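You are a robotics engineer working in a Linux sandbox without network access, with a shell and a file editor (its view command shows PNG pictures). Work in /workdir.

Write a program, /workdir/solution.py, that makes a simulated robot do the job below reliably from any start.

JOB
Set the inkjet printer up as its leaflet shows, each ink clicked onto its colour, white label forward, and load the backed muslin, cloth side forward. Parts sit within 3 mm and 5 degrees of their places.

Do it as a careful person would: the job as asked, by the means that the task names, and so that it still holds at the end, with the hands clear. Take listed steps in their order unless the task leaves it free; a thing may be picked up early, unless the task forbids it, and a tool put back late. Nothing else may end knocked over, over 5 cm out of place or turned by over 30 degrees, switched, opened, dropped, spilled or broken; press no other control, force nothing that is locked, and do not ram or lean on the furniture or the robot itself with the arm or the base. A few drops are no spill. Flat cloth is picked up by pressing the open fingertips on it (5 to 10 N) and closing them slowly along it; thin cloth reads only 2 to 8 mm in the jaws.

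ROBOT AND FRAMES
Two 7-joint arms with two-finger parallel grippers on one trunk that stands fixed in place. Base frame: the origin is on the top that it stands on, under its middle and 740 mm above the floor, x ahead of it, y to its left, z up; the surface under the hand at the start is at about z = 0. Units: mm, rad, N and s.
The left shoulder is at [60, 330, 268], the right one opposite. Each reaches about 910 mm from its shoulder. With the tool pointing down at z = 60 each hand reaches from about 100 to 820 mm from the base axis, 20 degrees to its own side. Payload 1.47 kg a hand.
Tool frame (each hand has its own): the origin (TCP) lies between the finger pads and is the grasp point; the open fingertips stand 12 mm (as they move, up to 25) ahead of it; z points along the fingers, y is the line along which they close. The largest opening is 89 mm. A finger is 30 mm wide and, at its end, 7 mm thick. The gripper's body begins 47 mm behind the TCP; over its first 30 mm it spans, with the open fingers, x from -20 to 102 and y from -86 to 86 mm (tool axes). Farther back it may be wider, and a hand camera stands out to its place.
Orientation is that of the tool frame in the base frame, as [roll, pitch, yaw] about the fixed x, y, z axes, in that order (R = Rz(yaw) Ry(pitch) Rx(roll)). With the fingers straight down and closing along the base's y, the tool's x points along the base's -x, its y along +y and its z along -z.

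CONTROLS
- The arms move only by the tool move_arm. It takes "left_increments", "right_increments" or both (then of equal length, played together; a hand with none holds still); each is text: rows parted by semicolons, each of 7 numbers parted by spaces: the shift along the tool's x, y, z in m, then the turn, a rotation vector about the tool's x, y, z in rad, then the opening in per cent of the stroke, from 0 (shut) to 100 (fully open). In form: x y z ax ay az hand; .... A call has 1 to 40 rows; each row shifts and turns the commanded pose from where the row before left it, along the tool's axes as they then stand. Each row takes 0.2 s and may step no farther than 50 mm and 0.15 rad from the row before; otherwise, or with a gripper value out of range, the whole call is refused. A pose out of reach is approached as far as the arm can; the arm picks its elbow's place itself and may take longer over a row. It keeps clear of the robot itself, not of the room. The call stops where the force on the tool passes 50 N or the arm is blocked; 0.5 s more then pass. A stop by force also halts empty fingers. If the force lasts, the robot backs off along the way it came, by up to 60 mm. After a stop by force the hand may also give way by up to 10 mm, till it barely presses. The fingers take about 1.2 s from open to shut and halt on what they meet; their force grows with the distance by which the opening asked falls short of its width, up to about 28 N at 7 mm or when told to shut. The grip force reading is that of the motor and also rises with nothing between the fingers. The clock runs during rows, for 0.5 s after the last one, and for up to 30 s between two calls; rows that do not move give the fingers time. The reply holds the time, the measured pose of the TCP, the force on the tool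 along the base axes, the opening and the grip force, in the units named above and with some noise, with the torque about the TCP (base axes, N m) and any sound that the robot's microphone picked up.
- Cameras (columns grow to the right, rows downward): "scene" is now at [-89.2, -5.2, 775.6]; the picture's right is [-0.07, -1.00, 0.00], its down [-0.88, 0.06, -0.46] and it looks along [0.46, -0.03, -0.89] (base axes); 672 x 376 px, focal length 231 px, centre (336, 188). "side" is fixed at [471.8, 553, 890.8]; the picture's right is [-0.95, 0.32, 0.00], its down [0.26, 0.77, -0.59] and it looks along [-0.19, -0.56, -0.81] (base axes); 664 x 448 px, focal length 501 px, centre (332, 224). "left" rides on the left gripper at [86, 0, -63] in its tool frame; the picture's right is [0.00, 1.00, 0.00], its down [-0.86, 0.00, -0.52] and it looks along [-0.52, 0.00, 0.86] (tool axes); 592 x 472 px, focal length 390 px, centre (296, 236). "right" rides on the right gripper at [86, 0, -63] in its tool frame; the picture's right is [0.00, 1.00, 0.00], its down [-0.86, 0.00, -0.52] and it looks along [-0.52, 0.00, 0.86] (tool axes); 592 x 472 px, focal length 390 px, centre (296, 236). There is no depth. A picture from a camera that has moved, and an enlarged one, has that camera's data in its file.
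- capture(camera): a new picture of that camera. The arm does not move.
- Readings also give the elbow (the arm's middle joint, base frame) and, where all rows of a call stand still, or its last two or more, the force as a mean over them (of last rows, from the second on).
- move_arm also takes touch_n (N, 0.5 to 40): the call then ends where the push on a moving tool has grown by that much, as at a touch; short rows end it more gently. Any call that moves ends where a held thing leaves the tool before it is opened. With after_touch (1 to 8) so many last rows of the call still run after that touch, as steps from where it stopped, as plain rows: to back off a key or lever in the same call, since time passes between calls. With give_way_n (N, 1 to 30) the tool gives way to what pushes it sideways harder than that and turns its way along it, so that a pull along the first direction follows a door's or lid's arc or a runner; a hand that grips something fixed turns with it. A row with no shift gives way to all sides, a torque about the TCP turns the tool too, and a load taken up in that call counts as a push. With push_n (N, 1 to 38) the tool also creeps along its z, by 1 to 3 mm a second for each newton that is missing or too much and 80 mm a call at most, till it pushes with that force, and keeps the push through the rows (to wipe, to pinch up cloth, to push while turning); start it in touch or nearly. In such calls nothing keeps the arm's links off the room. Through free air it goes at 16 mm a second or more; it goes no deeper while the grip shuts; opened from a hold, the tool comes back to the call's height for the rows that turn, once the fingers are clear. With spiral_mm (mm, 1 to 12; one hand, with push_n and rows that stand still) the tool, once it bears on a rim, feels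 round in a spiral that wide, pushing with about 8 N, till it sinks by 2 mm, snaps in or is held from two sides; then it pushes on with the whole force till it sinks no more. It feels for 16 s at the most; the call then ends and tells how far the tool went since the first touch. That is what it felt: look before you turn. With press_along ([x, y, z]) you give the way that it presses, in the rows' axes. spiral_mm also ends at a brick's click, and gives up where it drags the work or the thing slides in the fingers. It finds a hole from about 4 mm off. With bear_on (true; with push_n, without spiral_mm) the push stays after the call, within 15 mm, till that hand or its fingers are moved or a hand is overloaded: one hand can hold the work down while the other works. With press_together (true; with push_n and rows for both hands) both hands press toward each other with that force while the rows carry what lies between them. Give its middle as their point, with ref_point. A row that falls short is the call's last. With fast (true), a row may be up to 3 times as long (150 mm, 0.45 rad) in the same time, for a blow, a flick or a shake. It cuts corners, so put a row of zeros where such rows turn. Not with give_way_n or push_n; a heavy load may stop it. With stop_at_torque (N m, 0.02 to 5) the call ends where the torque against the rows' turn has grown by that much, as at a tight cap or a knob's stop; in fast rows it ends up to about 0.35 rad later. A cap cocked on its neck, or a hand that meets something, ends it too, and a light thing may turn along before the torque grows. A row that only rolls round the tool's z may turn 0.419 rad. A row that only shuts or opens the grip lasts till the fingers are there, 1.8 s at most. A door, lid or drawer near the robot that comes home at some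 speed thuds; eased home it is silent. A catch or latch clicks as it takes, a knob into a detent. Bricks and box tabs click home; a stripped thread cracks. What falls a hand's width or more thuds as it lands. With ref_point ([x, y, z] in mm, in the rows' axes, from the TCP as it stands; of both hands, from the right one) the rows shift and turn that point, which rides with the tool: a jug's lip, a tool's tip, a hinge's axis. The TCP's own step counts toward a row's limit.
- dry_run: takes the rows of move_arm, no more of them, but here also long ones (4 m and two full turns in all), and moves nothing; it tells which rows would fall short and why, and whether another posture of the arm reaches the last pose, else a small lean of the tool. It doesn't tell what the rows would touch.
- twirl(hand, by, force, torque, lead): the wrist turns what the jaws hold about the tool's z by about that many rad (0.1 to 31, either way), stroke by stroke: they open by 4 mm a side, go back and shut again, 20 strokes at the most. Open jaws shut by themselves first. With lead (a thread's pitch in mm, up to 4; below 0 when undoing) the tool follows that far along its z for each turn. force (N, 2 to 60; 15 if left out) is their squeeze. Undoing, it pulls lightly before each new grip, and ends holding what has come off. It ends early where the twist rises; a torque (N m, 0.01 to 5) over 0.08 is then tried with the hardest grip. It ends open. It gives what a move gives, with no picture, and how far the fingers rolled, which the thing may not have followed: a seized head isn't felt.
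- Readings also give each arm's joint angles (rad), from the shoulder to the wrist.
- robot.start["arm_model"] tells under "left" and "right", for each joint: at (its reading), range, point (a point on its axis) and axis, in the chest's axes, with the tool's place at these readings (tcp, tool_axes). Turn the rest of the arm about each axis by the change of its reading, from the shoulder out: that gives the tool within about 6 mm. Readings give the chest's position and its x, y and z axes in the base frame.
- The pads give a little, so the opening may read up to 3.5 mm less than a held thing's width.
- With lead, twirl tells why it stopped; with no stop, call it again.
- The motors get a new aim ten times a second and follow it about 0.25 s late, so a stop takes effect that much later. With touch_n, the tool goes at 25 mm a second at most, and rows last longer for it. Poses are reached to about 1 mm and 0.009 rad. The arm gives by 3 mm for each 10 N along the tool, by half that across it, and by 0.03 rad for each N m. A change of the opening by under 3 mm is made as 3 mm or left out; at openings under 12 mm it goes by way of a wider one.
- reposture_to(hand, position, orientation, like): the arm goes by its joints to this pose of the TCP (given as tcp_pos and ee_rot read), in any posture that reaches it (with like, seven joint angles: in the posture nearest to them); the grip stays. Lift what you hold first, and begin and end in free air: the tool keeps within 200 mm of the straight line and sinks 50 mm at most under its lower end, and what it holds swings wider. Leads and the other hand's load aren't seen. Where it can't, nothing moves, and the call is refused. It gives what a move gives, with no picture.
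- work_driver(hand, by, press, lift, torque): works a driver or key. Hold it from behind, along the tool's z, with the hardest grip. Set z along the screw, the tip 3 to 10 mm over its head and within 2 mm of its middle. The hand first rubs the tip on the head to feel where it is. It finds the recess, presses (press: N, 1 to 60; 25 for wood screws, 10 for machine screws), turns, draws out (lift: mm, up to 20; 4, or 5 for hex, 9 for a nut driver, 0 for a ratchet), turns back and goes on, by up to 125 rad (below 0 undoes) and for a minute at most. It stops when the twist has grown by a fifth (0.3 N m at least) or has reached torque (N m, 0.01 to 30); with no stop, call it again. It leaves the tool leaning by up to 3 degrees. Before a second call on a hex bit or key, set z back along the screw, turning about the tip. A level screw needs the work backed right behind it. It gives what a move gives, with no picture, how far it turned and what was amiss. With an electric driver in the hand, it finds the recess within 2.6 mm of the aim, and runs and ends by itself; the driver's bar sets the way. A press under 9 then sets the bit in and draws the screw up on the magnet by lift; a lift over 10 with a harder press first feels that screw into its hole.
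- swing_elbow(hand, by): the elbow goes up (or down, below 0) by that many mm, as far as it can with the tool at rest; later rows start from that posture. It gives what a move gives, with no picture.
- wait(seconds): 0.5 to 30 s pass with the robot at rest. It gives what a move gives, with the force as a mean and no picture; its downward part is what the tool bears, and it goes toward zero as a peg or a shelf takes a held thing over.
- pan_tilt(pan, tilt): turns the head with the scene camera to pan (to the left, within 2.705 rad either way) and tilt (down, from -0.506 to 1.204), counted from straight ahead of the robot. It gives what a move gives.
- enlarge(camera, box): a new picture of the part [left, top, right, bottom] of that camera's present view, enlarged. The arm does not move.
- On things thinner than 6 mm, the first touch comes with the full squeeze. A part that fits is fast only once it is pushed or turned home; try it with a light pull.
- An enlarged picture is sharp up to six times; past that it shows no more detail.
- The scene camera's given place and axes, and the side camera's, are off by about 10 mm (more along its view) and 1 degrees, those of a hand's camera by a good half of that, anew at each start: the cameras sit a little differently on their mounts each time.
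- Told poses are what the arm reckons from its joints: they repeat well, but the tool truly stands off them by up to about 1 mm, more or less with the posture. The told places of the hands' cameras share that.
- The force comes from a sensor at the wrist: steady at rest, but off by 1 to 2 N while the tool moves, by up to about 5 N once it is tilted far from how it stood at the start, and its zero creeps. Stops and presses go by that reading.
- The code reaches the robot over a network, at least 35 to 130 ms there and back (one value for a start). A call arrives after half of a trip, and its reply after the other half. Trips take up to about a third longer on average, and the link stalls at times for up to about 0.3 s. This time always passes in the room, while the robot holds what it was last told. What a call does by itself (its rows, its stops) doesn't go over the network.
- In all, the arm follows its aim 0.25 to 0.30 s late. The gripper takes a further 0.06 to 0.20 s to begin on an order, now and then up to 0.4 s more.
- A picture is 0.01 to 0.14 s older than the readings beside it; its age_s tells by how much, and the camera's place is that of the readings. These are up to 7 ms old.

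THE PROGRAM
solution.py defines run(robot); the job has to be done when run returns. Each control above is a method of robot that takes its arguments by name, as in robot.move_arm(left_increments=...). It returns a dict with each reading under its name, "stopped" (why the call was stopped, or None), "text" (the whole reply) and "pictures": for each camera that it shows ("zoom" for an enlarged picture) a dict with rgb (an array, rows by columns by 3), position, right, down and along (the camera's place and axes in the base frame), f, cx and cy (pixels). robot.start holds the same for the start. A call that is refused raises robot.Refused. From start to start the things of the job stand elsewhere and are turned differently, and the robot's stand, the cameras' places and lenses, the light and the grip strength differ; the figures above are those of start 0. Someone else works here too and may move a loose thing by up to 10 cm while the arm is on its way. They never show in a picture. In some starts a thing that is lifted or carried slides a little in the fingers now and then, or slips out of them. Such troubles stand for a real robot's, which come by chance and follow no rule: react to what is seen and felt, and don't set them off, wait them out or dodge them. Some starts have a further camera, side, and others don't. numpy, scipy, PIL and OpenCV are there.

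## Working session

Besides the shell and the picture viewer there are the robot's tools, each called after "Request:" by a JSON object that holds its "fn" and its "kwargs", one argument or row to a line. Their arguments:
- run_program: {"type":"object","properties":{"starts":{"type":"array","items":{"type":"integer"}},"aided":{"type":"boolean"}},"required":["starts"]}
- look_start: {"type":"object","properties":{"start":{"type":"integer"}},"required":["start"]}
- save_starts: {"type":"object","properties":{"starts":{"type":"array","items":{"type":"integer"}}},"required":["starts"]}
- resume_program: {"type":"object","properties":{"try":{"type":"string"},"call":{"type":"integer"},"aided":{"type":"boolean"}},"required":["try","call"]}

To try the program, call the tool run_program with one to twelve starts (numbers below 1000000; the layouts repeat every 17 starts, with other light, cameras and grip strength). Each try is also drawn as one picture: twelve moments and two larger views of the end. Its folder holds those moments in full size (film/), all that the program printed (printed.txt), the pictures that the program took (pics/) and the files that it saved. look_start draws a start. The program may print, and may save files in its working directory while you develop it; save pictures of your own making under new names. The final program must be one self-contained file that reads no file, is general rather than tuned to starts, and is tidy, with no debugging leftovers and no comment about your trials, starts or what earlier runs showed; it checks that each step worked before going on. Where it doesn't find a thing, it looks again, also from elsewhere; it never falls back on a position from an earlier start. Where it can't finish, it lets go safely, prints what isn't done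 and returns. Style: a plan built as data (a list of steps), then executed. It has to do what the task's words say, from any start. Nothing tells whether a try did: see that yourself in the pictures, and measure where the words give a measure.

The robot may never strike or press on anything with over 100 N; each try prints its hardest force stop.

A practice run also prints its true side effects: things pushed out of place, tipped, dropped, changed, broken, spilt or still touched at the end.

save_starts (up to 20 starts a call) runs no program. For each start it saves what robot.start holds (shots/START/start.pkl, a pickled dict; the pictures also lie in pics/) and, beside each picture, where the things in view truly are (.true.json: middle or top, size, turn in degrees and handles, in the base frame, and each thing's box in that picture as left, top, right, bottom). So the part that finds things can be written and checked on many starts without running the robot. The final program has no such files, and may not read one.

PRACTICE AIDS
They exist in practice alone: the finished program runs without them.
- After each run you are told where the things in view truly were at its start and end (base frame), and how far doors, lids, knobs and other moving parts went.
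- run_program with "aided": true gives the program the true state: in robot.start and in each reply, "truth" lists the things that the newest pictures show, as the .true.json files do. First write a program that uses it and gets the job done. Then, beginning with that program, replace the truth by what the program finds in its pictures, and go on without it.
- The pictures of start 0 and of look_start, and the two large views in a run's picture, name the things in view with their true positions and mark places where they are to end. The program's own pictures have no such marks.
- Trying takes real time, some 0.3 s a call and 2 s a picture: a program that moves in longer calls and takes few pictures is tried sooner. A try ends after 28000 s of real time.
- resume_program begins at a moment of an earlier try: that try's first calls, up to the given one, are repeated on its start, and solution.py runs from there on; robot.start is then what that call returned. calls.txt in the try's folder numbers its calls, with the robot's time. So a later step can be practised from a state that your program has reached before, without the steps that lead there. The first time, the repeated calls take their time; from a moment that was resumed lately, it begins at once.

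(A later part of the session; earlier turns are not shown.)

```bash
cd /workdir; cat src/p4*
```

```text
# ---------------------------------------------------------------- pictures

LEVEL, TIPPED = (8, 8, 3, 0.003, 0.003, 0.15), (8, 8, 6, 0.15, 0.15, 0.15)


def camera_frame(data):
    result = shift(*data['position'])
    result[:3, :3] = Rotation.from_matrix(np.array([data['right'], data['down'], data['along']]).T).as_matrix()
    return result


def sample(image, where):
    where = np.asarray(where, np.float32)
    return cv2.remap(image, where[..., 0], where[..., 1], cv2.INTER_LINEAR, borderMode=cv2.BORDER_REPLICATE)


@dataclass
class Camera:
    """Where a camera is said to sit on its tool, and how far it truly sits from there."""
    seat: np.ndarray
    offset: np.ndarray = field(default_factory=lambda: np.eye(4))


class Picture:
    def __init__(self, data, camera, screens):
        self.camera, self.screens, self.told = camera, screens, camera_frame(data)
        self.focal, self.middle = data['f'], np.array([data['cx'], data['cy']]) - 0.5
        self.rgb = cv2.GaussianBlur(np.asarray(data['rgb'], np.float32), (0, 0), 0.7)
        self.size = np.array(self.rgb.shape[1::-1])

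    @property
    def frame(self):
        return self.told @ self.camera.offset

    @property
    def eye(self):
        return self.frame[:3, 3]

    def project(self, points):
        local = carry(inverse(self.frame), points)
        return self.focal * local[..., :2] / np.maximum(local[..., 2:], 1) + self.middle

    def sees(self, points, solids=NOTHING):
        pixels = self.project(points)
        seen = ((pixels > 4) & (pixels < self.size - 5)).all(1)
        seen[seen] = ~(solids + self.screens).hide(points[seen], self.eye)
        return seen

    def colours(self, points):
        return sample(self.rgb, self.project(points)[None])[0]

    def plan_view(self, grid, height, solids=NOTHING):
        """The picture as a map of a level plane, and where that map is valid."""
        points = np.dstack([grid, np.full(grid.shape[:2], height)])
        coarse = points[::6, ::6]
        valid = self.sees(coarse.reshape(-1, 3), solids).reshape(coarse.shape[:2]).astype(np.uint8)
        valid = cv2.erode(valid.repeat(6, 0).repeat(6, 1), np.ones((5, 5), np.uint8))
        return sample(self.rgb, self.project(points)), valid[:len(grid), :grid.shape[1]].astype(np.float32)

    def find_edges(self, points, directions, reach):
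        """Search across model edges for picture edges: where they are, their normals and their contrast."""
        pixels = self.project(points)
        along = unit(self.project(points + directions) - pixels)
        normals = along[:, ::-1] * [1, -1]
        steps = np.arange(-reach - 1.5, reach + 1.51, 0.5)
        lines = pixels[:, None] + normals[:, None] * steps[:, None]
        profile = sum(sample(self.rgb, lines + k * along[:, None]) for k in (-2, -1, 0, 1, 2)) / 5
        slope = np.linalg.norm(profile[:, 2:] - profile[:, :-2], axis=2)
        before, here, after = slope[:, :-2], slope[:, 1:-1], slope[:, 2:]
        contrast = here / (1.5 + 0.02 * profile[:, 2:-2].mean(2))
        merit = np.where((here > before) & (here >= after), np.sqrt(np.minimum(contrast, 9)), 0)
        merit *= np.exp(-(steps[2:-2] / (0.9 * reach)) ** 2)
        best = np.arange(len(points)), merit.argmax(1)
        before, here, after = before[best], here[best], after[best]
        offset = steps[2:-2][best[1]] + np.clip((before - after) / np.minimum(before - 2 * here + after, -1e-6), -1, 1) / 4
        return pixels + normals * offset[:, None], normals, contrast[best] * (merit[best] > 0)


def visible_edges(shape, pose, picture, solids):
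    points, directions, owner = shape.edges(carry(inverse(pose), picture.eye))
    seen = picture.sees(carry(pose, points), solids + shape.solid.at(pose))
    seen &= np.abs(dot(unit(carry(inverse(pose), picture.eye) - points), directions)) < 0.95
    return points[seen], directions[seen], owner[seen]


def match_edges(shape, pose, picture, solids, reach):
    points, directions, owner = visible_edges(shape, pose, picture, solids)
    if len(points) < 6:
        return None
    scale = picture.focal / np.linalg.norm(picture.eye - pose[:3, 3])
    return (points, owner, *picture.find_edges(carry(pose, points), directions @ pose[:3, :3].T, max(reach * scale, 1.5)))


def fit(shape, pose, pictures, solids, spread=LEVEL, axes=None, reaches=(5, 3, 1.5, 1), camera=None, glimpses=None):
    """Move a shape, by about the spread along and about the axes, until its edges lie on the pictures' edges.

    With a camera given, the way that it sits on its tool is found along with the pose. The edges are
    then matched where each picture by itself showed the thing: at its glimpse, a pose in camera axes.
    """
    pivot = shift(*pose[:3, 3])
    if axes is not None:
        pivot[:3, :3] = axes[:3, :3]
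    local = inverse(pivot) @ pose
    spreads = np.r_[spread, (15, 15, 15, 0.02, 0.02, 0.02) if camera else np.full(6, 1e-9)]
    state = np.r_[np.zeros(6), untwist(camera.offset) if camera else np.zeros(6)]
    for reach in reaches:
        matches = [match_edges(shape, picture.frame @ glimpses[k], picture, solids, 1) if glimpses else
                   match_edges(shape, pose, picture, solids, reach) for k, picture in enumerate(pictures)]
        matches = [(picture, *match) for picture, match in zip(pictures, matches) if match]
        for _ in range(3 if matches else 0):
            normal, pull = np.diag(spreads ** -2.0), state * spreads ** -2.0
            for picture, points, _, found, normals, contrast in matches:
                world, frame = carry(pose, points), picture.frame
                ahead = carry(inverse(frame), world)
                miss = dot(picture.project(world) - found, normals)
                slope = np.c_[normals, -dot(normals, ahead[:, :2]) / ahead[:, 2]] * picture.focal / ahead[:, 2:]
                push = slope @ frame[:3, :3].T
                rows = np.c_[push @ pivot[:3, :3], np.cross(world - pose[:3, 3], push) @ pivot[:3, :3],
                             -slope, -np.cross(ahead, slope)]
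                tolerance = np.maximum(0.25 * reach * picture.focal / ahead[:, 2], 0.5)
                weight = 0.5 * (contrast > 0.8) * np.minimum(contrast / 3, 1) / (1 + (miss / tolerance) ** 2)
                normal += rows.T @ (rows * weight[:, None])
                pull += rows.T @ (miss * weight)
            state -= np.linalg.solve(normal * np.outer(spreads, spreads), pull * spreads) * spreads
            pose = pivot @ twist(state[:6]) @ local
            if camera:
                camera.offset = twist(state[6:])
    return pose


def agreement(shape, pose, pictures, solids, slack=0.6):
    """The share of the shape's visible edges that the pictures show within the slack, from 0 to 1."""
    votes = [np.zeros(12)]
    for picture in pictures:
        match = match_edges(shape, pose, picture, solids, 2 * slack)
        if match:
            points, _, found, normals, contrast = match
            allowed = max(slack * picture.focal / np.linalg.norm(picture.eye - pose[:3, 3]), 0.9)
            miss = dot(picture.project(carry(pose, points)) - found, normals)
            votes.append(np.clip(contrast - 0.6, 0, 1) / (1 + (miss / allowed) ** 4))
    return np.concatenate(votes).mean()


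def typical(values):
    """The median of the values that are known, or NaN."""
    known = [value for value in values if not np.isnan(value).any()]
    return np.median(known, 0) if known else math.nan


def shown_part(points, pose, eye, solids):
    """The points of a patch that an eye has a fair view of; none where that is the smaller part."""
    normal, points = pose[:3, np.ptp(points, axis=0).argmin()], carry(pose, points)
    seen = ~solids.hide(points, eye)
    return points[seen & (seen.mean() > 0.45) & (abs(unit(eye - points[0]) @ normal) > 0.25)]


def patch_colours(points, pose, pictures, solids):
    """The logarithm of a patch's colour in each picture, NaN where it does not show."""
    result = np.full((len(pictures), 3), math.nan)
    for k, picture in enumerate(pictures):
        shown = shown_part(points, pose, picture.eye, solids)
        shown = shown[picture.sees(shown)]
        if len(shown) > 4:
            result[k] = np.log(np.median(picture.colours(shown), 0) + 8)
    return result


def mark_strength(shape, pose, pictures, solids):
    """How plainly the shape's marks show where this pose has them, NaN where they are out of sight."""
    strengths = []
    for *patches, weights in shape.marks:
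        first, second = (patch_colours(points, pose, pictures, solids) @ weights for points in patches)
        strengths.append(typical(first - second))
        if math.isnan(strengths[-1]) and not weights.sum():
            strengths[-1] = typical(first) - typical(second)
    return typical(strengths)


class EdgeMap:
    """The edges that the pictures agree on at each height over an area, for finding outlines in it."""
    BINS = 12

    def __init__(self, pictures, area, cell, solids=NOTHING):
        self.pictures, self.cell, self.solids, self.layers = pictures, cell, solids, {}
        self.grid = np.dstack(np.meshgrid(np.arange(*area[:2], cell), np.arange(*area[2:], cell)))

    def layer(self, height):
        if height not in self.layers:
            total, views = np.zeros((self.BINS,) + self.grid.shape[:2], np.float32), 0.15
            for picture in self.pictures:
                image, valid = picture.plan_view(self.grid, height, self.solids)
                if valid.any():
                    image = cv2.GaussianBlur(np.log(image + 30), (0, 0), 0.7)
                    gx, gy = cv2.Sobel(image, -1, 1, 0, scale=1 / 8), cv2.Sobel(image, -1, 0, 1, scale=1 / 8)
                    xx, yy, xy = (cv2.GaussianBlur(dot(a, b), (0, 0), 0.8) for a, b in ((gx, gx), (gy, gy), (gx, gy)))
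                    power = xx + yy + np.float32(0.035 ** 2)
                    for k in range(self.BINS):
                        angle = 2 * math.pi * k / self.BINS
                        total[k] += valid * np.maximum(((yy - xx) * math.cos(angle) - 2 * xy * math.sin(angle)) / power, 0) ** 2
                    views = views + valid
            self.layers[height] = total / views
        return self.layers[height]

    def search(self, shape, rest, height, count):
        """The poses at which the shape's outline from above, with its origin at that height, matches best."""
        above = carry(inverse(rest), [0, 0, 1e5])
        points, directions, owner = shape.edges(above)
        shown = ~shape.solid.hide(points, above)
        points, directions = carry(rest, points), carry(rest, directions)
        shown &= (np.abs(directions[:, 2]) < 0.5) & (points[:, 2] > points[:, 2].max() - shape.outline_depth)
        shown &= np.arange(len(points)) % max(1, shown.sum() // 45) == 0
        points, directions, owner = points[shown], directions[shown], owner[shown]
        reach = np.linalg.norm(points[:, :2], axis=1).max()
        pad, (rows, columns) = int(reach / self.cell) + 2, self.grid.shape[:2]
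        levels = [int(6 * round((height + z) / 6)) for z in points[:, 2]]
        maps = {z: np.pad(self.layer(z), ((0, 0), (pad, pad), (pad, pad))) for z in set(levels)}
        best, best_yaw = np.zeros((2, rows, columns), np.float32)
        for yaw in np.arange(0, shape.period, math.degrees(2 * self.cell / reach)):
            cells = np.round(carry(turn('z', yaw), points)[:, :2] / self.cell).astype(int) + pad
            bins = np.round((np.degrees(np.arctan2(directions[:, 1], directions[:, 0])) + yaw) * self.BINS / 180)
            score = np.zeros_like(best)
            for line in np.unique(owner):
                members = np.flatnonzero(owner == line)
                score += np.sqrt(len(members) * sum(
                    maps[levels[k]][int(bins[k]) % self.BINS, cells[k, 1]:, cells[k, 0]:][:rows, :columns] for k in members))
            best_yaw[score > best] = yaw
            best = np.maximum(best, score)
        peaks = np.argwhere((best == cv2.dilate(best, np.ones((7, 7), np.uint8))) & (best > 0.3 * len(points)))
        peaks = peaks[np.argsort(-best[tuple(peaks.T)])[:count]]
        return [shift(*self.grid[r, c], height) @ turn('z', best_yaw[r, c]) @ rest for r, c in peaks]


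def glimpse_printer(picture, area):
    """Where one picture shows the printer, without trusting the camera's place: how well, and the pose."""
    edges, found = EdgeMap([picture], area, 4.0), [(0.0, None)]
    for height, flip in itertools.product((-12, 0, 12), (0, 180)):
        for guess in edges.search(PRINTER, np.eye(4), height, 1):
            pose = fit(PRINTER, guess @ turn('z', flip), [picture], NOTHING, (15, 15, 15, 0.03, 0.03, 0.1),
                       reaches=(7, 4, 2.5, 1.5, 1))
            shown = len(visible_edges(PRINTER, pose, picture, NOTHING)[0])
            found.append((agreement(PRINTER, pose, [picture], NOTHING) * min(1, shown / 330), pose))
    return max(found, key=lambda pair: pair[0])


def upright(pose, height):
    return shift(*pose[:2, 3], height) @ turn('z', math.degrees(math.atan2(pose[1, 0], pose[0, 0])))


def calibrate(pictures, area):
    """Find how a camera sits on its tool from its pictures of the printer; give the printer's pose."""
    sightings = [(picture, *glimpse_printer(picture, area)) for picture in pictures]
    sightings = sorted((s for s in sightings if s[1] > 0.6), key=lambda s: -s[1])
    sightings = [s for s in sightings if apart(s[2], sightings[0][2])[1] < 10]
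    if len(sightings) < 3:
        return None
    return fit(PRINTER, upright(sightings[0][2], 0), [s[0] for s in sightings], NOTHING, (30, 30, 1e-3, 1e-4, 1e-4, 0.1),
               reaches=(100, 20, 8, 4), camera=pictures[0].camera, glimpses=[inverse(s[0].frame) @ s[2] for s in sightings])
```

```bash
cd /workdir; cat src/p5*; cat src/p7*
```

```text
# ---------------------------------------------------------------- the scene

WORKTOP = (-40, 560, -760, 680)
TABLE = Boxes.spanning((-500, 900, -1300, 1300, -50, 0), (700, 900, -1300, 1300, 0, 900))
TRUNK = Boxes.spanning((-48, 48, -48, 48, 0, 75), (-150, 35, -35, 35, 0, 145), (-160, -50, -45, 45, 0, 900))
UNEXPLORED = Boxes.spanning((140, 700, -900, 900, 0, 160), (520, 700, -900, 900, 0, 270))
UNEXPLORED_SIDE = Boxes.spanning((150, 900, -1300, -530, 0, 900), (-500, 900, -1300, -620, 0, 900))
CRADLES = Boxes.spanning(*[(*centred(x, 0, 3.5, 9.5), -22, 8) for x in (-82, 82)])
RACK = Boxes.spanning((-60, 60, -9, 9, 0, 34))
SEEN, CONFIRMED = 0.42, 0.5


@dataclass(eq=False)
class Thing:
    """One thing: its pose (None while it is lost) and how much a close look has told about it."""
    name: str
    shape: Shape
    pose: np.ndarray = None
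    last_place: np.ndarray = None
    inspected: bool = False
    oriented: bool = False
    seated: bool = False
    tint: np.ndarray = None

    @property
    def solid(self):
        return self.shape.solid.at(self.pose)

    def lose(self):
        self.last_place, self.pose, self.tint = self.pose[:3, 3], None, None
        self.inspected = self.oriented = self.seated = False


def levelled(pose):
    """The pose, turned by the least that brings one of its axes upright."""
    axis = np.abs(pose[2, :3]).argmax()
    tilt = np.cross(pose[:3, axis] * np.sign(pose[2, axis]), [0, 0, 1])
    result = pose.copy()
    result[:3, :3] = cv2.Rodrigues(unit(tilt) * math.asin(np.linalg.norm(tilt)))[0] @ pose[:3, :3]
    return result


def around(place, reach):
    return (max(place[0] - reach, WORKTOP[0]), min(place[0] + reach, WORKTOP[1]),
            max(place[1] - reach, WORKTOP[2]), min(place[1] + reach, WORKTOP[3]))


class Scene:
    """What is known of the room and of the things in it."""

    def __init__(self, things):
        self.things, self.printer, self.trays = things, Thing('printer', PRINTER), []
        self.keep_out, self.fittings = UNEXPLORED + UNEXPLORED_SIDE, NOTHING

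    def bodies(self, without=()):
        """All that is sure to block a view."""
        return sum((thing.solid for thing in (self.printer, *self.things)
                    if thing.pose is not None and thing not in without), TRUNK)

    def solids(self, without=()):
        """All that a hand has to keep clear of."""
        return sum((tray.solid for tray in self.trays), self.bodies(without) + self.fittings + self.keep_out + TABLE)

    def floor(self, place):
        on_tray = any((np.abs(carry(inverse(tray.pose), place)[:2]) < (125, 140)).all() for tray in self.trays)
        return TRAY_FLOOR if on_tray else 0

    def refine(self, thing, guess, pictures, slack=0.6):
        """Fit a thing to the pictures, lying level unless they show it tipped: how well it fits, and the pose."""
        shape, bodies = thing.shape, self.bodies([thing])
        level = fit(shape, levelled(guess), pictures, bodies, reaches=(7, 5, 3, 1.5, 1))
        tipped = fit(shape, guess if apart(guess, level)[1] > 4 else level, pictures, bodies, TIPPED)
        scores = [agreement(shape, pose, pictures, bodies, slack) for pose in (level, tipped)]
        if scores[1] > scores[0] + 0.06:
            return scores[1], tipped
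        level = levelled(level)
        hovers = level[2, 3] - shape.height(level) - self.floor(level[:3, 3])
        return scores[0], shift(z=-hovers * (abs(hovers) < 2)) @ level

    def map_trays(self, pictures):
        """Find the trays. The wall and the leaflet are kept clear of by zones beside and behind the right one."""
        bodies, found, self.trays = self.bodies(), [], []
        guesses = EdgeMap(pictures, WORKTOP, 3.0, bodies).search(TRAY, np.eye(4), 0, 7)
        for guess, mistake in itertools.product(guesses, TRAY.mistakes):
            pose = fit(TRAY, guess @ mistake, pictures, bodies, (8, 8, 0.1, 1e-4, 1e-4, 0.1), reaches=(3, 2, 1.5))
            found.append((agreement(TRAY, pose, pictures, bodies, 1.0), upright(pose, 0)))
        for score, pose in sorted(found, key=lambda pair: -pair[0]):
            if score > SEEN and all(apart(pose, other.pose)[0] > 200 for other in (self.printer, *self.trays)):
                self.trays = (self.trays + [Thing('tray', TRAY, pose)])[:2]
        if len(self.trays) < 2:
            return False
        x, y = min((tray.pose[:2, 3] for tray in self.trays), key=lambda place: place[1])
        wall = Boxes.spanning((150, 900, -1300, y - 430, 0, 900), (-500, 900, -1300, y - 390, 0, 250),
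                              (-500, 900, -1300, y - 520, 0, 900))
        leaflet = Boxes.spanning((0, 200, -280, 280, 0, 320)).at(shift(x + 135, y) @ turn('y', 30))
        self.keep_out = wall + leaflet
        return True

    def map_shirt(self, pictures):
        """Add the green heap of cloth, as columns that reach as high as the pictures allow."""
        grid = np.dstack(np.meshgrid(np.arange(*WORKTOP[:2], 16), np.arange(*WORKTOP[2:], 16)))
        tops, bodies = np.zeros(grid.shape[:2]), self.bodies()
        for height in range(10, 120, 20):
            green = views = 0
            for picture in pictures:
                image, _ = picture.plan_view(grid, height)
                points = np.dstack([grid, np.full(tops.shape, height)]).reshape(-1, 3)
                seen = picture.sees(points, bodies).reshape(tops.shape)
                green += seen & (image[..., 1] > 1.1 * image[..., 0]) & (image[..., 1] > 0.93 * image[..., 2])
                views += seen
            filled = ((green > 0.6 * views) & (tops == height - 10)).astype(np.uint8)
            if height == 10:
                filled = cv2.morphologyEx(filled, cv2.MORPH_OPEN, np.ones((3, 3)))
            tops += 20 * filled
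        self.fittings += Boxes.spanning(*[(*centred(*place, 8, 8), 0, top) for place, top in zip(grid[tops > 0], tops[tops > 0])])

    def map_holders(self):
        """Add the cradles and racks that things were found standing in."""
        for thing in self.things:
            if thing.pose is not None and thing.shape is ROLLER and thing.pose[2, 3] > 19:
                self.fittings += CRADLES.at(thing.pose)
            if thing.pose is not None and thing.shape in (SUPPORT, SHEET):
                self.fittings += RACK.at(upright(thing.pose, 0))

    def best_fit(self, thing, guess, pictures, slack=0.6):
        """Refine a guess, and also those that a shape with a repeating outline could be mistaken for."""
        fits = [self.refine(thing, guess @ mistake, pictures, slack) for mistake in thing.shape.mistakes]
        return max(fits, key=lambda pair: pair[0])

    def _guesses(self, shape, edges, count):
        """Where a thing may be: first in its holder on a tray, then wherever its outline seems to be."""
        if shape.on_tray:
            yield [tray.pose @ end @ shift(*shape.on_tray) for tray in self.trays for end in EITHER_END]
        bodies, guesses = self.bodies(), []
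        for rest in shape.rests:
            peaks = edges.search(shape, rest, shape.height(rest) + TRAY_FLOOR - 1, 60)
            guesses += [peak for peak in peaks if shape.solid.at(peak).clearance(bodies) > -6][:count]
        yield guesses

    def spot(self, pictures, area, refuted=()):
        """Give each lost thing the best pose that the pictures offer in an area, but none at a refuted place."""
        edges = EdgeMap(pictures, area, 1.5, self.bodies())
        for shape in (SHEET, SUPPORT, ROLLER, HEAD, PAD, COVER, CARTRIDGE):
            lost = [thing for thing in self.things if thing.shape is shape and thing.pose is None]
            for guesses in self._guesses(shape, edges, len(lost) + 4) if lost else ():
                fits = [self.best_fit(lost[0], guess, pictures, 1.0) for guess in guesses]
                for score, pose in sorted(fits, key=lambda pair: -pair[0]):
                    fresh = all(np.linalg.norm(pose[:3, 3] - place) > 8 for place in refuted)
                    if lost and score > SEEN and fresh and shape.solid.at(pose).clearance(self.bodies()) > -3:
                        lost.pop(0).pose = pose
                if not lost:
                    break

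    def free_places(self, thing, foot):
        """Bare spots at an easy distance from an arm's foot, the roomiest and nearest first."""
        left = max(tray.pose[1, 3] for tray in self.trays) + 125
        places = np.array([(x, y, self.floor((x, y, 0))) for x in range(80, 440, 15) for y in range(WORKTOP[2], int(left), 15)
                           if 240 < math.hypot(x - foot[0], y - foot[1]) < 450], float)
        half = 0.8 * thing.shape.radius + 5
        probes = Boxes.spanning((-half, half, -half, half, 0, 1)).at(np.array([shift(*place) for place in places]))
        rims = sum((Boxes(tray.solid.frames[1:], tray.solid.halves[1:]) for tray in self.trays), NOTHING)
        others = self.bodies([thing]) + self.fittings + self.keep_out
        room = probes.clearance(Boxes(others.frames, others.halves + [0, 0, 10]), 60)
        merit = np.where((probes.clearance(rims) > 3) & (room > 10), room, -math.inf)
        merit -= 0.05 * np.linalg.norm(places - thing.pose[:3, 3], axis=1)
        chosen = []
        while len(chosen) < 4 and merit.max() > -math.inf:
            chosen.append(places[merit.argmax()])
            merit[np.linalg.norm(places - chosen[-1], axis=1) < 60] = -math.inf
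        return chosen


# ---------------------------------------------------------------- looking

SURVEY = {'left': [(330, 480, 0), (330, 310, -40), (330, 150, 30), (280, 0, 0)],
          'right': [(330, -350, 0), (330, -170, -20), (330, 30, 0), (170, -130, 0)]}
PRINTER_VIEWS = ((-85, 20), (0, 10), (85, 20), (130, 35))


def bearing(origin, point):
    return math.degrees(math.atan2(point[1] - origin[1], point[0] - origin[0]))


def angle_between(first, second):
    return abs((first - second + 180) % 360 - 180)


class Observer:
    """Looks about with the hand cameras and keeps the scene up to date."""

    def __init__(self, scene, hands):
        self.scene, self.hands = scene, hands

    def hands_for(self, place):
        return sorted(self.hands.values(), key=lambda hand: np.linalg.norm(hand.arm.foot - place))

    def overview(self, hand, target, side, distance=480, tilts=(10, 20)):
        """A wide picture of a point, from the side that lies so many degrees round from straight beyond it."""
        wanted = bearing(hand.arm.foot, target) + side
        hand.other.park()
        picture = hand.look(target, distance, tilts, lambda eye: -angle_between(bearing(target, eye), wanted) / 45)
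        return [picture] if picture else []

    def survey(self, side=0):
        """Wide pictures of the trays and of the printer between them."""
        return [picture for name, views in SURVEY.items() for x, y, turned in views
                for picture in self.overview(self.hands[name], (x, y, 0), turned + side)]

    def survey_parts(self, side=0):
        """Wide pictures of what lies about the right tray and about the right arm's foot."""
        hand = self.hands['right']
        x, y = min((tray.pose[:2, 3] for tray in self.scene.trays), key=lambda place: place[1])
        targets = [(x - 40, y, 0), (x - 60, y - 160, 0), (x - 190, y - 150, 0), (x - 190, y + 20, 0)]
        return [picture for target in targets for picture in self.overview(hand, target, side, 400)]

    def calibrate_on_printer(self, hand, pictures):
        """Find the printer, and from several pictures of it how this hand's camera sits."""
        own, printer = [picture for picture in pictures if picture.camera is hand.camera], self.scene.printer
        pose = printer.pose
        if pose is None:
            pose = max((glimpse_printer(picture, WORKTOP) for picture in own), key=lambda pair: pair[0])[1]
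        if pose is None:
            return False
        close = [picture for side, tilt in PRINTER_VIEWS
                 for picture in self.overview(hand, (*pose[:2, 3], 80), side, 330, (tilt,))]
        pictures += close
        pose = calibrate(own + close, around(pose[:3, 3], 260))
        printer.pose = printer.pose if pose is None else pose
        return pose is not None

    def explore(self):
        """Find the printer, the trays, the things of the job and whatever stands in the way."""
        scene, pictures, uncalibrated = self.scene, [], [self.hands['left'], self.hands['right']]
        self.hands['left'].park((30,))
        for side in (0, 50, -50):
            pictures += self.survey(side)
            uncalibrated = [hand for hand in uncalibrated if not self.calibrate_on_printer(hand, pictures)]
            if not uncalibrated and scene.map_trays(pictures):
                break
        else:
            raise Trouble('the printer and its trays were not found')
        scene.keep_out, zones = scene.keep_out + UNEXPLORED, scene.keep_out
        pictures += self.survey_parts()
        scene.spot(pictures, WORKTOP)
        scene.map_shirt(pictures)
        scene.map_holders()
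        scene.keep_out = zones

    def _close_up(self, thing, pictures, unseen_ways):
        """Another picture of a thing: unobstructed, from a new side, and showing marks not seen so far."""
        shape, middle = thing.shape, thing.pose[:3, 3]
        others, bodies = self.scene.bodies([thing]), self.scene.bodies()
        outline = carry(thing.pose, shape.edges(np.array([0, 0, 1e3]))[0][::4])
        patches = [(points, thing.pose @ way) for way in unseen_ways for mark in shape.marks for points in mark[:2]]
        patches = [(points, pose) for points, pose in patches
                   if np.isnan(patch_colours(points, pose, pictures, bodies)).all()]

        def merit(eye, screens):
            novelty = min([100] + [angle_between(bearing(middle, eye), bearing(middle, p.eye)) for p in pictures])
            shown = [len(shown_part(points, pose, eye, screens + bodies)) > 0 for points, pose in patches]
            return novelty / 40 - 4 * (others + screens).hide(outline, eye).mean() + 3 * sum(shown) / max(len(shown), 1)

        distance = 215 + 0.85 * shape.radius
        for hand in self.hands_for(middle):
            hand.other.park()
            picture = hand.look(middle, distance, (20, 33, 46), lambda eye: merit(eye, hand.arm.column),
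                                min(1.8, max(1.0, 0.42 * distance / shape.radius)))
            if picture:
                return picture
        return None

    def inspect(self, thing):
        """Look at a thing from close by until its pose is sure and its marks are read; False if it is not there."""
        shape, pictures, unseen = thing.shape, [], thing.shape.ways
        if thing.oriented:
            unseen = unseen[:1]
        for _ in range(5):
            picture = self._close_up(thing, pictures, unseen)
            pictures += [picture] if picture else []
            if not pictures:
                break
            score, pose = self.scene.best_fit(thing, thing.pose, pictures)
            note('view', thing, pose, score, pictures[-1])
            if score > CONFIRMED and len(pictures) > 1:
                thing.pose = pose
                unseen = self._read_marks(thing, pictures)
                if not unseen:
                    break
            elif len(pictures) > 2:
                break
        if len(pictures) < 2 or score <= CONFIRMED:
            thing.lose()
            return False
        thing.pose, thing.inspected = self.scene.refine(thing, thing.pose, pictures)[1], True
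        note('inspected', thing, thing.pose, score)
        return True

    def _read_marks(self, thing, pictures):
        """Turn a thing's pose the way that its marks say; give the ways that are still worth a look."""
        shape, bodies, pose = thing.shape, self.scene.bodies(), thing.pose
        if not shape.marks:
            thing.oriented = True
            return []
        strengths = np.array([mark_strength(shape, pose @ way, pictures, bodies) for way in shape.ways])
        best = np.nan_to_num(strengths, nan=0.2).argmax()
        thing.pose, thing.oriented, thing.tint = pose @ shape.ways[best], bool(strengths[best] > 0.25), None
        note('marks', strengths)
        if thing.oriented and shape is CARTRIDGE:
            tints = patch_colours(BESIDE_LABEL, thing.pose, pictures, bodies) - patch_colours(LABEL, thing.pose, pictures, bodies)
            thing.tint = np.exp(tints[np.nanargmin(tints.sum(1))])
        if strengths[best] > 0.38:
            return []
        return [inverse(shape.ways[best]) @ way for way, strength in zip(shape.ways, strengths)
                if math.isnan(strength) and (pose @ way)[2, 2] > -0.7]

    def locate(self, thing):
        """Make sure of a thing's pose. If it is not where it was, search there and then everywhere."""
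        if thing.pose is not None and self.inspect(thing):
            return
        place, refuted = thing.last_place, []
        for side in (None, 40, -40):
            if side is not None:
                pictures, area = self.survey(side) + self.survey_parts(side), WORKTOP
            elif place is not None:
                hand, area = self.hands_for(place)[0], around(place, 190)
                pictures = [p for turned in (-90, 0, 90) for p in self.overview(hand, (*place[:2], 20), turned, 380, (10, 20, 30))]
            else:
                continue
            for _ in range(3):
                self.scene.spot(pictures, area, refuted)
                if thing.pose is None:
                    break
                if self.inspect(thing):
                    return
                refuted.append(thing.last_place)
        raise Trouble(f'the {thing.name} was not found')
```

```bash
cd /workdir; cat src/p6*
```

```text
# ---------------------------------------------------------------- hands

SWING_ROOM, HOVER = 25.0, 70.0
APPROACH, RELEASE = 8.0, 4.5


class Refusal(Trouble):
    """The robot would not make a move."""


class Hand:
    """One arm with its gripper and camera, and what it holds."""

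    def __init__(self, robot, name, scene):
        self.robot, self.name, self.scene = robot, name, scene
        self.arm = Arm(robot.start, name)
        self.reading = robot.start
        self.camera = Camera(inverse(self.pose) @ camera_frame(robot.start['pictures'][name]))
        self.opening = self.gap
        self.held = self.hold = self.grip = self.other = None

    @property
    def pose(self):
        result = shift(*self.reading[self.name + '_tcp_pos'])
        result[:3, :3] = Rotation.from_euler('xyz', self.reading[self.name + '_ee_rot']).as_matrix()
        return result

    @property
    def joints(self):
        return np.array(self.reading[self.name + '_joint angles'])

    @property
    def gap(self):
        return self.reading[self.name + '_finger_gap']

    def boxes(self):
        gripper = (finger_boxes(self.gap) + palm_boxes(self.gap)).at(self.pose)
        links = self.arm.link_boxes(self.joints[None])
        return gripper + Boxes(links.frames[0], links.halves)

    def surroundings(self, without=()):
        return self.scene.solids([self.held, *without]) + self.other.boxes() + self.other.arm.column

    def room(self, joints, gap, obstacles, load=NOTHING):
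        """The least clearance of the arm, its gripper and a load, in each of the postures."""
        gripper = (finger_boxes(gap) + palm_boxes(gap) + load).at(self.arm.tool_poses(joints))
        return np.minimum.reduce([gripper.clearance(obstacles + self.arm.column),
                                  self.arm.link_boxes(joints).clearance(obstacles),
                                  self.arm.link_boxes(joints, 2).clearance(self.arm.column)])

    def _load(self):
        return self.held.shape.solid.at(self.hold) if self.held else NOTHING

    def _order(self, control, **arguments):
        try:
            self.reading = getattr(self.robot, control)(**arguments)
        except self.robot.Refused as refusal:
            raise Refusal(f'the {self.name} arm refused a move: {refusal}') from None
        if self.held:
            self.held.pose = self.pose @ self.hold
            if not self.feels(self.grip):
                thing, self.held = self.held, None
                thing.lose()
                raise Trouble(f'the {thing.name} slipped out of the fingers')
        return self.reading

    def feels(self, grip):
        """Whether the shut fingers stand as far apart as this grip should hold them."""
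        return max(grip.width - 4.5, 0.5 * grip.width) < self.gap < grip.width + 4.5

    def take(self, thing, grip):
        """Shut the fingers on a thing, which centres it between them and squares it to their pads."""
        self.open_to(0)
        self.stay(2)
        if not self.feels(grip):
            self.open_to(max(grip.opening(APPROACH), self.gap + 6))
            return False
        askew = untwist(inverse(self.pose) @ thing.pose @ grip.pose) * [1, 0, 1, 0, 1, 0]
        self.held, self.grip, self.hold = thing, grip, twist(askew) @ inverse(grip.pose)
        return True

    def let_go(self):
        self.held.inspected, self.held = False, None
        self.open_to(self.grip.opening(RELEASE))
        self.stay(2)

    def _through(self, poses):
        """The rows that lead through the poses."""
        moves = [untwist(inverse(before) @ pose) for before, pose in zip([self.pose, *poses], poses)]
        return self._text(np.array(moves) / [1000, 1000, 1000, 1, 1, 1])

    def _rows(self, goal, step):
        """The rows of a straight line, about a step long each."""
        motion = untwist(inverse(self.pose) @ goal)
        count = max(1, math.ceil(np.linalg.norm(motion[:3]) / step), math.ceil(np.linalg.norm(motion[3:]) / 0.1))
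        return self._through([self.pose @ twist(share * motion) for share in np.linspace(0, 1, min(count, 40) + 1)[1:]])

    def _text(self, rows):
        share = 100 * min(self.opening / FULL_GAP, 1)
        return {self.name + '_increments': ';'.join(' '.join(f'{v:.6f}' for v in (*row, share)) for row in rows)}

    def stay(self, rows=1, **guards):
        return self._order('move_arm', **self._text(np.zeros((rows, 6))), **guards)

    def open_to(self, gap):
        if abs(gap - self.opening) > 0.1:
            self.opening = gap
            self.stay()

    def glide(self, goal, step=35.0):
        """Move in a straight line through free air."""
        self._order('move_arm', **self._rows(goal, step))
        self._check_arrival(goal)

    def rise(self, height=HOVER):
        self.glide(shift(z=height) @ self.pose, 15.0)

    def align(self, goal):
        """Go to a pose nearby, and correct what the arm leaves of the way."""
        for _ in range(4):
            distance, angle = apart(self.pose, goal)
            if distance > 0.25 or angle > 0.12:
                self.glide(goal, 15.0)

    def feel_to(self, goal, force=6.0, step=2.0):
        """Move slowly in a straight line; tell whether a touch ended the move."""
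        return bool(self._order('move_arm', **self._rows(goal, step), touch_n=force)['stopped'])

    def can_glide(self, goal):
        return 'would fall short: row' not in self.robot.dry_run(**self._rows(goal, 35.0))['text']

    def _check_arrival(self, goal):
        distance, angle = apart(self.pose, goal)
        if distance > 6 or angle > 3:
            raise Trouble(f'the {self.name} hand fell short: {self.reading["stopped"]}')

    def _swing(self, begin, end):
        """Go from posture to posture, in parts where the tool would stray far from a straight line."""
        poses = self.arm.tool_poses(np.linspace(begin, end, 9))
        places = poses[:, :3, 3]
        strays = np.linalg.norm(places - np.linspace(places[0], places[-1], 9), axis=1).max()
        if strays > 140 or places[:, 2].min() < places[[0, -1], 2].min() - 30:
            self._swing(begin, (begin + end) / 2)
            self._swing((begin + end) / 2, end)
        elif np.abs(end - begin).max() > 0.003:
            try:
                self._order('reposture_to', hand=self.name, position=places[-1].tolist(), like=end.tolist(),
                            orientation=Rotation.from_matrix(poses[-1, :3, :3]).as_euler('xyz').tolist())
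            except Refusal:
                note('refused swing', begin.round(2).tolist(), end.round(2).tolist(), places[0], places[-1])
                poses = self.arm.tool_poses(np.linspace(begin, end, int(np.abs(end - begin).sum() / 0.08) + 2))
                for first in range(1, len(poses), 40):
                    self._order('move_arm', **self._through(poses[first:first + 40]))
                    self._check_arrival(poses[first:first + 40][-1])
            self._check_arrival(poses[-1])

    def _ladder(self, joints, obstacles):
        """The posture, and those straight above it that can be reached without coming nearer to anything."""
        heights = np.arange(0, 281, 20)
        poses = np.array([shift(z=z) for z in heights]) @ self.arm.tool_poses(joints[None])
        postures, reached = self.arm.follow(poses, np.tile(joints, (len(poses), 1)))
        postures[0] = joints
        room = self.room(postures, self.gap, obstacles, self._load())
        smooth = np.abs(np.diff(postures, axis=0, prepend=postures[:1])).max(1) < 0.6
        usable = np.logical_and.accumulate(reached & smooth & (room >= min(room[0], 10) - 2))
        return [(heights[k], poses[k], postures[k], room[k]) for k in (0, 2, 5, 9, 14) if usable[k] or k == 0]

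    def _route(self, begin, end):
        """The lowest clear way between two postures, as the rungs above them that a swing can join."""
        obstacles = self.surroundings()
        pairs = itertools.product(self._ladder(begin, obstacles), self._ladder(end, obstacles))
        pairs = sorted(pairs, key=lambda pair: pair[0][0] + pair[1][0])
        for least in (SWING_ROOM, 10, -math.inf):
            for first, last in pairs:
                needed = min(SWING_ROOM, first[3], last[3])
                count = int(np.abs(last[2] - first[2]).max() / 0.05) + 3
                if needed >= least and self.room(np.linspace(first[2], last[2], count), self.gap, obstacles,
                                                 self._load()).min() >= needed - 1:
                    return first, last
        return None

    def travel(self, goal, joints=None):
        """Carry the hand to a pose, clear of all that is known."""
        if joints is None:
            (joints,), (reached,) = self.arm.solve(goal[None])
            if not reached:
                raise Trouble(f'the {self.name} hand cannot reach there')
        for stops in ([joints], [self._high_posture(0), joints]):
            routes = [self._route(begin, end) for begin, end in zip([self.joints] + stops, stops)]
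            if all(routes):
                break
        else:
            raise Trouble(f'the {self.name} hand has no clear way')
        for (first, last), stop in zip(routes, stops):
            if first[0]:
                self.glide(first[1])
            self._swing(self.joints, last[2])
            self._order('wait', seconds=0.5)
            if last[0]:
                self.glide(self.arm.tool_poses(stop[None])[0])

    def hover(self, goal):
        """Travel to above a tool pose, in a posture from which the arm can come straight down to it."""
        above = shift(z=HOVER) @ goal
        joints, reached = self.arm.follow(above[None], self.arm.solve(goal[None])[0])
        self.travel(above, joints[0] if reached[0] else None)
        self.align(above)

    def costs(self, tools, grips, margin, obstacles):
        """How risky it is to come down to each tool pose with its grip; infinite where that cannot be done."""
        costs, widths = np.full(len(tools), math.inf), np.array([grip.width for grip in grips])
        lifts = np.array([shift(z=z) for z in (0, 4, 16, 30, 50, HOVER)])[:, None]
        for grip in {grip.width: grip for grip in grips}.values():
            chosen = np.flatnonzero((widths == grip.width) & (tools[:, 2, 2] < -0.4))
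            gripper = finger_boxes(grip.opening(margin)) + finger_boxes(grip.width) + palm_boxes(grip.opening(margin))
            chosen = chosen[gripper.at(tools[chosen]).clearance(obstacles, 2) > 1.2]
            if not len(chosen):
                continue
            poses = lifts @ tools[chosen]
            room = gripper.at(poses).clearance(obstacles, 7)
            low, reached = self.arm.solve(poses[0])
            high, follows = self.arm.follow(poses[-1], low)
            usable = reached & follows & (room.min(0) > 1.2) & (np.abs(high - low).max(1) < 1)
            usable &= gripper.at(poses).clearance(self.arm.column).min(0) > 20
            for joints in (low, high):
                usable &= self.arm.link_boxes(joints).clearance(obstacles) > 10
                usable &= self.arm.link_boxes(joints, 2).clearance(self.arm.column) > 10
            cost = self.arm.strain(low) + self.arm.strain(high) + 0.5 * (7 - room[1:].min(0)) + 3 * (1 + poses[0, :, 2, 2])
            costs[chosen[usable]] = cost[usable]
        return costs

    def _high_posture(self, bearing):
        heading = turn('z', bearing * np.sign(self.arm.foot[1]))
        goal = shift(*self.arm.foot) @ heading @ shift(230, 0, 400) @ turn('z', 180) @ DOWN
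        return self.arm.solve(goal[None])[0][0]

    def park(self, bearings=(45, 30, 15, 0)):
        """Get out of the way: high up, and turned as far outward as the room allows."""
        postures = np.array([self._high_posture(bearing) for bearing in bearings])
        clear = self.room(postures, FULL_GAP, self.surroundings()) >= SWING_ROOM
        joints = postures[clear.argmax() if clear.any() else -1]
        if np.abs(joints - self.joints).max() > 0.2:
            self.travel(self.arm.tool_poses(joints[None])[0], joints)

    def viewpoints(self, target, distance, tilts):
        """The clear places from which the camera looks at a point: tool poses, postures and their effort."""
        aims = [shift(*target) @ turn('z', yaw) @ turn('y', -tilt) @ turn('z', 90) @ turn('x', 180) @ shift(z=-distance)
                for yaw in range(0, 360, 15) for tilt in tilts]
        poses = np.array(aims) @ inverse(self.camera.seat)
        joints, reached = self.arm.solve(poses)
        clear = reached & (self.room(joints, self.gap, self.surroundings(), self._load()) >= SWING_ROOM)
        poses, joints = poses[clear], joints[clear]
        return poses, joints, self.arm.strain(joints) + 0.15 * np.abs(joints - self.joints).max(1, initial=0)

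    def look(self, target, distance, tilts, merit, zoom=1.0):
        """Take a picture of a point from the clear viewpoint whose eye has most merit; None without one."""
        if not self.held:
            self.open_to(FULL_GAP)
        for farther in (1, 1.25, 1.6):
            poses, joints, effort = self.viewpoints(target, distance * farther, tilts)
            merits = np.array([merit(frame[:3, 3]) for frame in poses @ self.camera.seat]) - effort
            for k in np.argsort(-merits)[:3]:
                try:
                    self.travel(poses[k], joints[k])
                except Trouble:
                    continue
                return self.snap(zoom * farther if zoom > 1 else 1)
        return None

    def snap(self, zoom=1.0):
        if zoom > 1:
            size = np.array(self.robot.start['pictures'][self.name]['rgb'].shape[1::-1])
            box = np.r_[size * (1 - 1 / zoom), size * (1 + 1 / zoom)] / 2
            data = self.robot.enlarge(camera=self.name, box=[int(v) for v in box])['pictures']['zoom']
        else:
            data = self.robot.capture(camera=self.name)['pictures'][self.name]
        palm = palm_boxes(self.gap)
        gripper = finger_boxes(self.gap).grown(0.8) + Boxes(palm.frames[:-1], palm.halves[:-1])
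        return Picture(data, self.camera, gripper.at(self.pose) + self.other.boxes() + self.arm.column)
```

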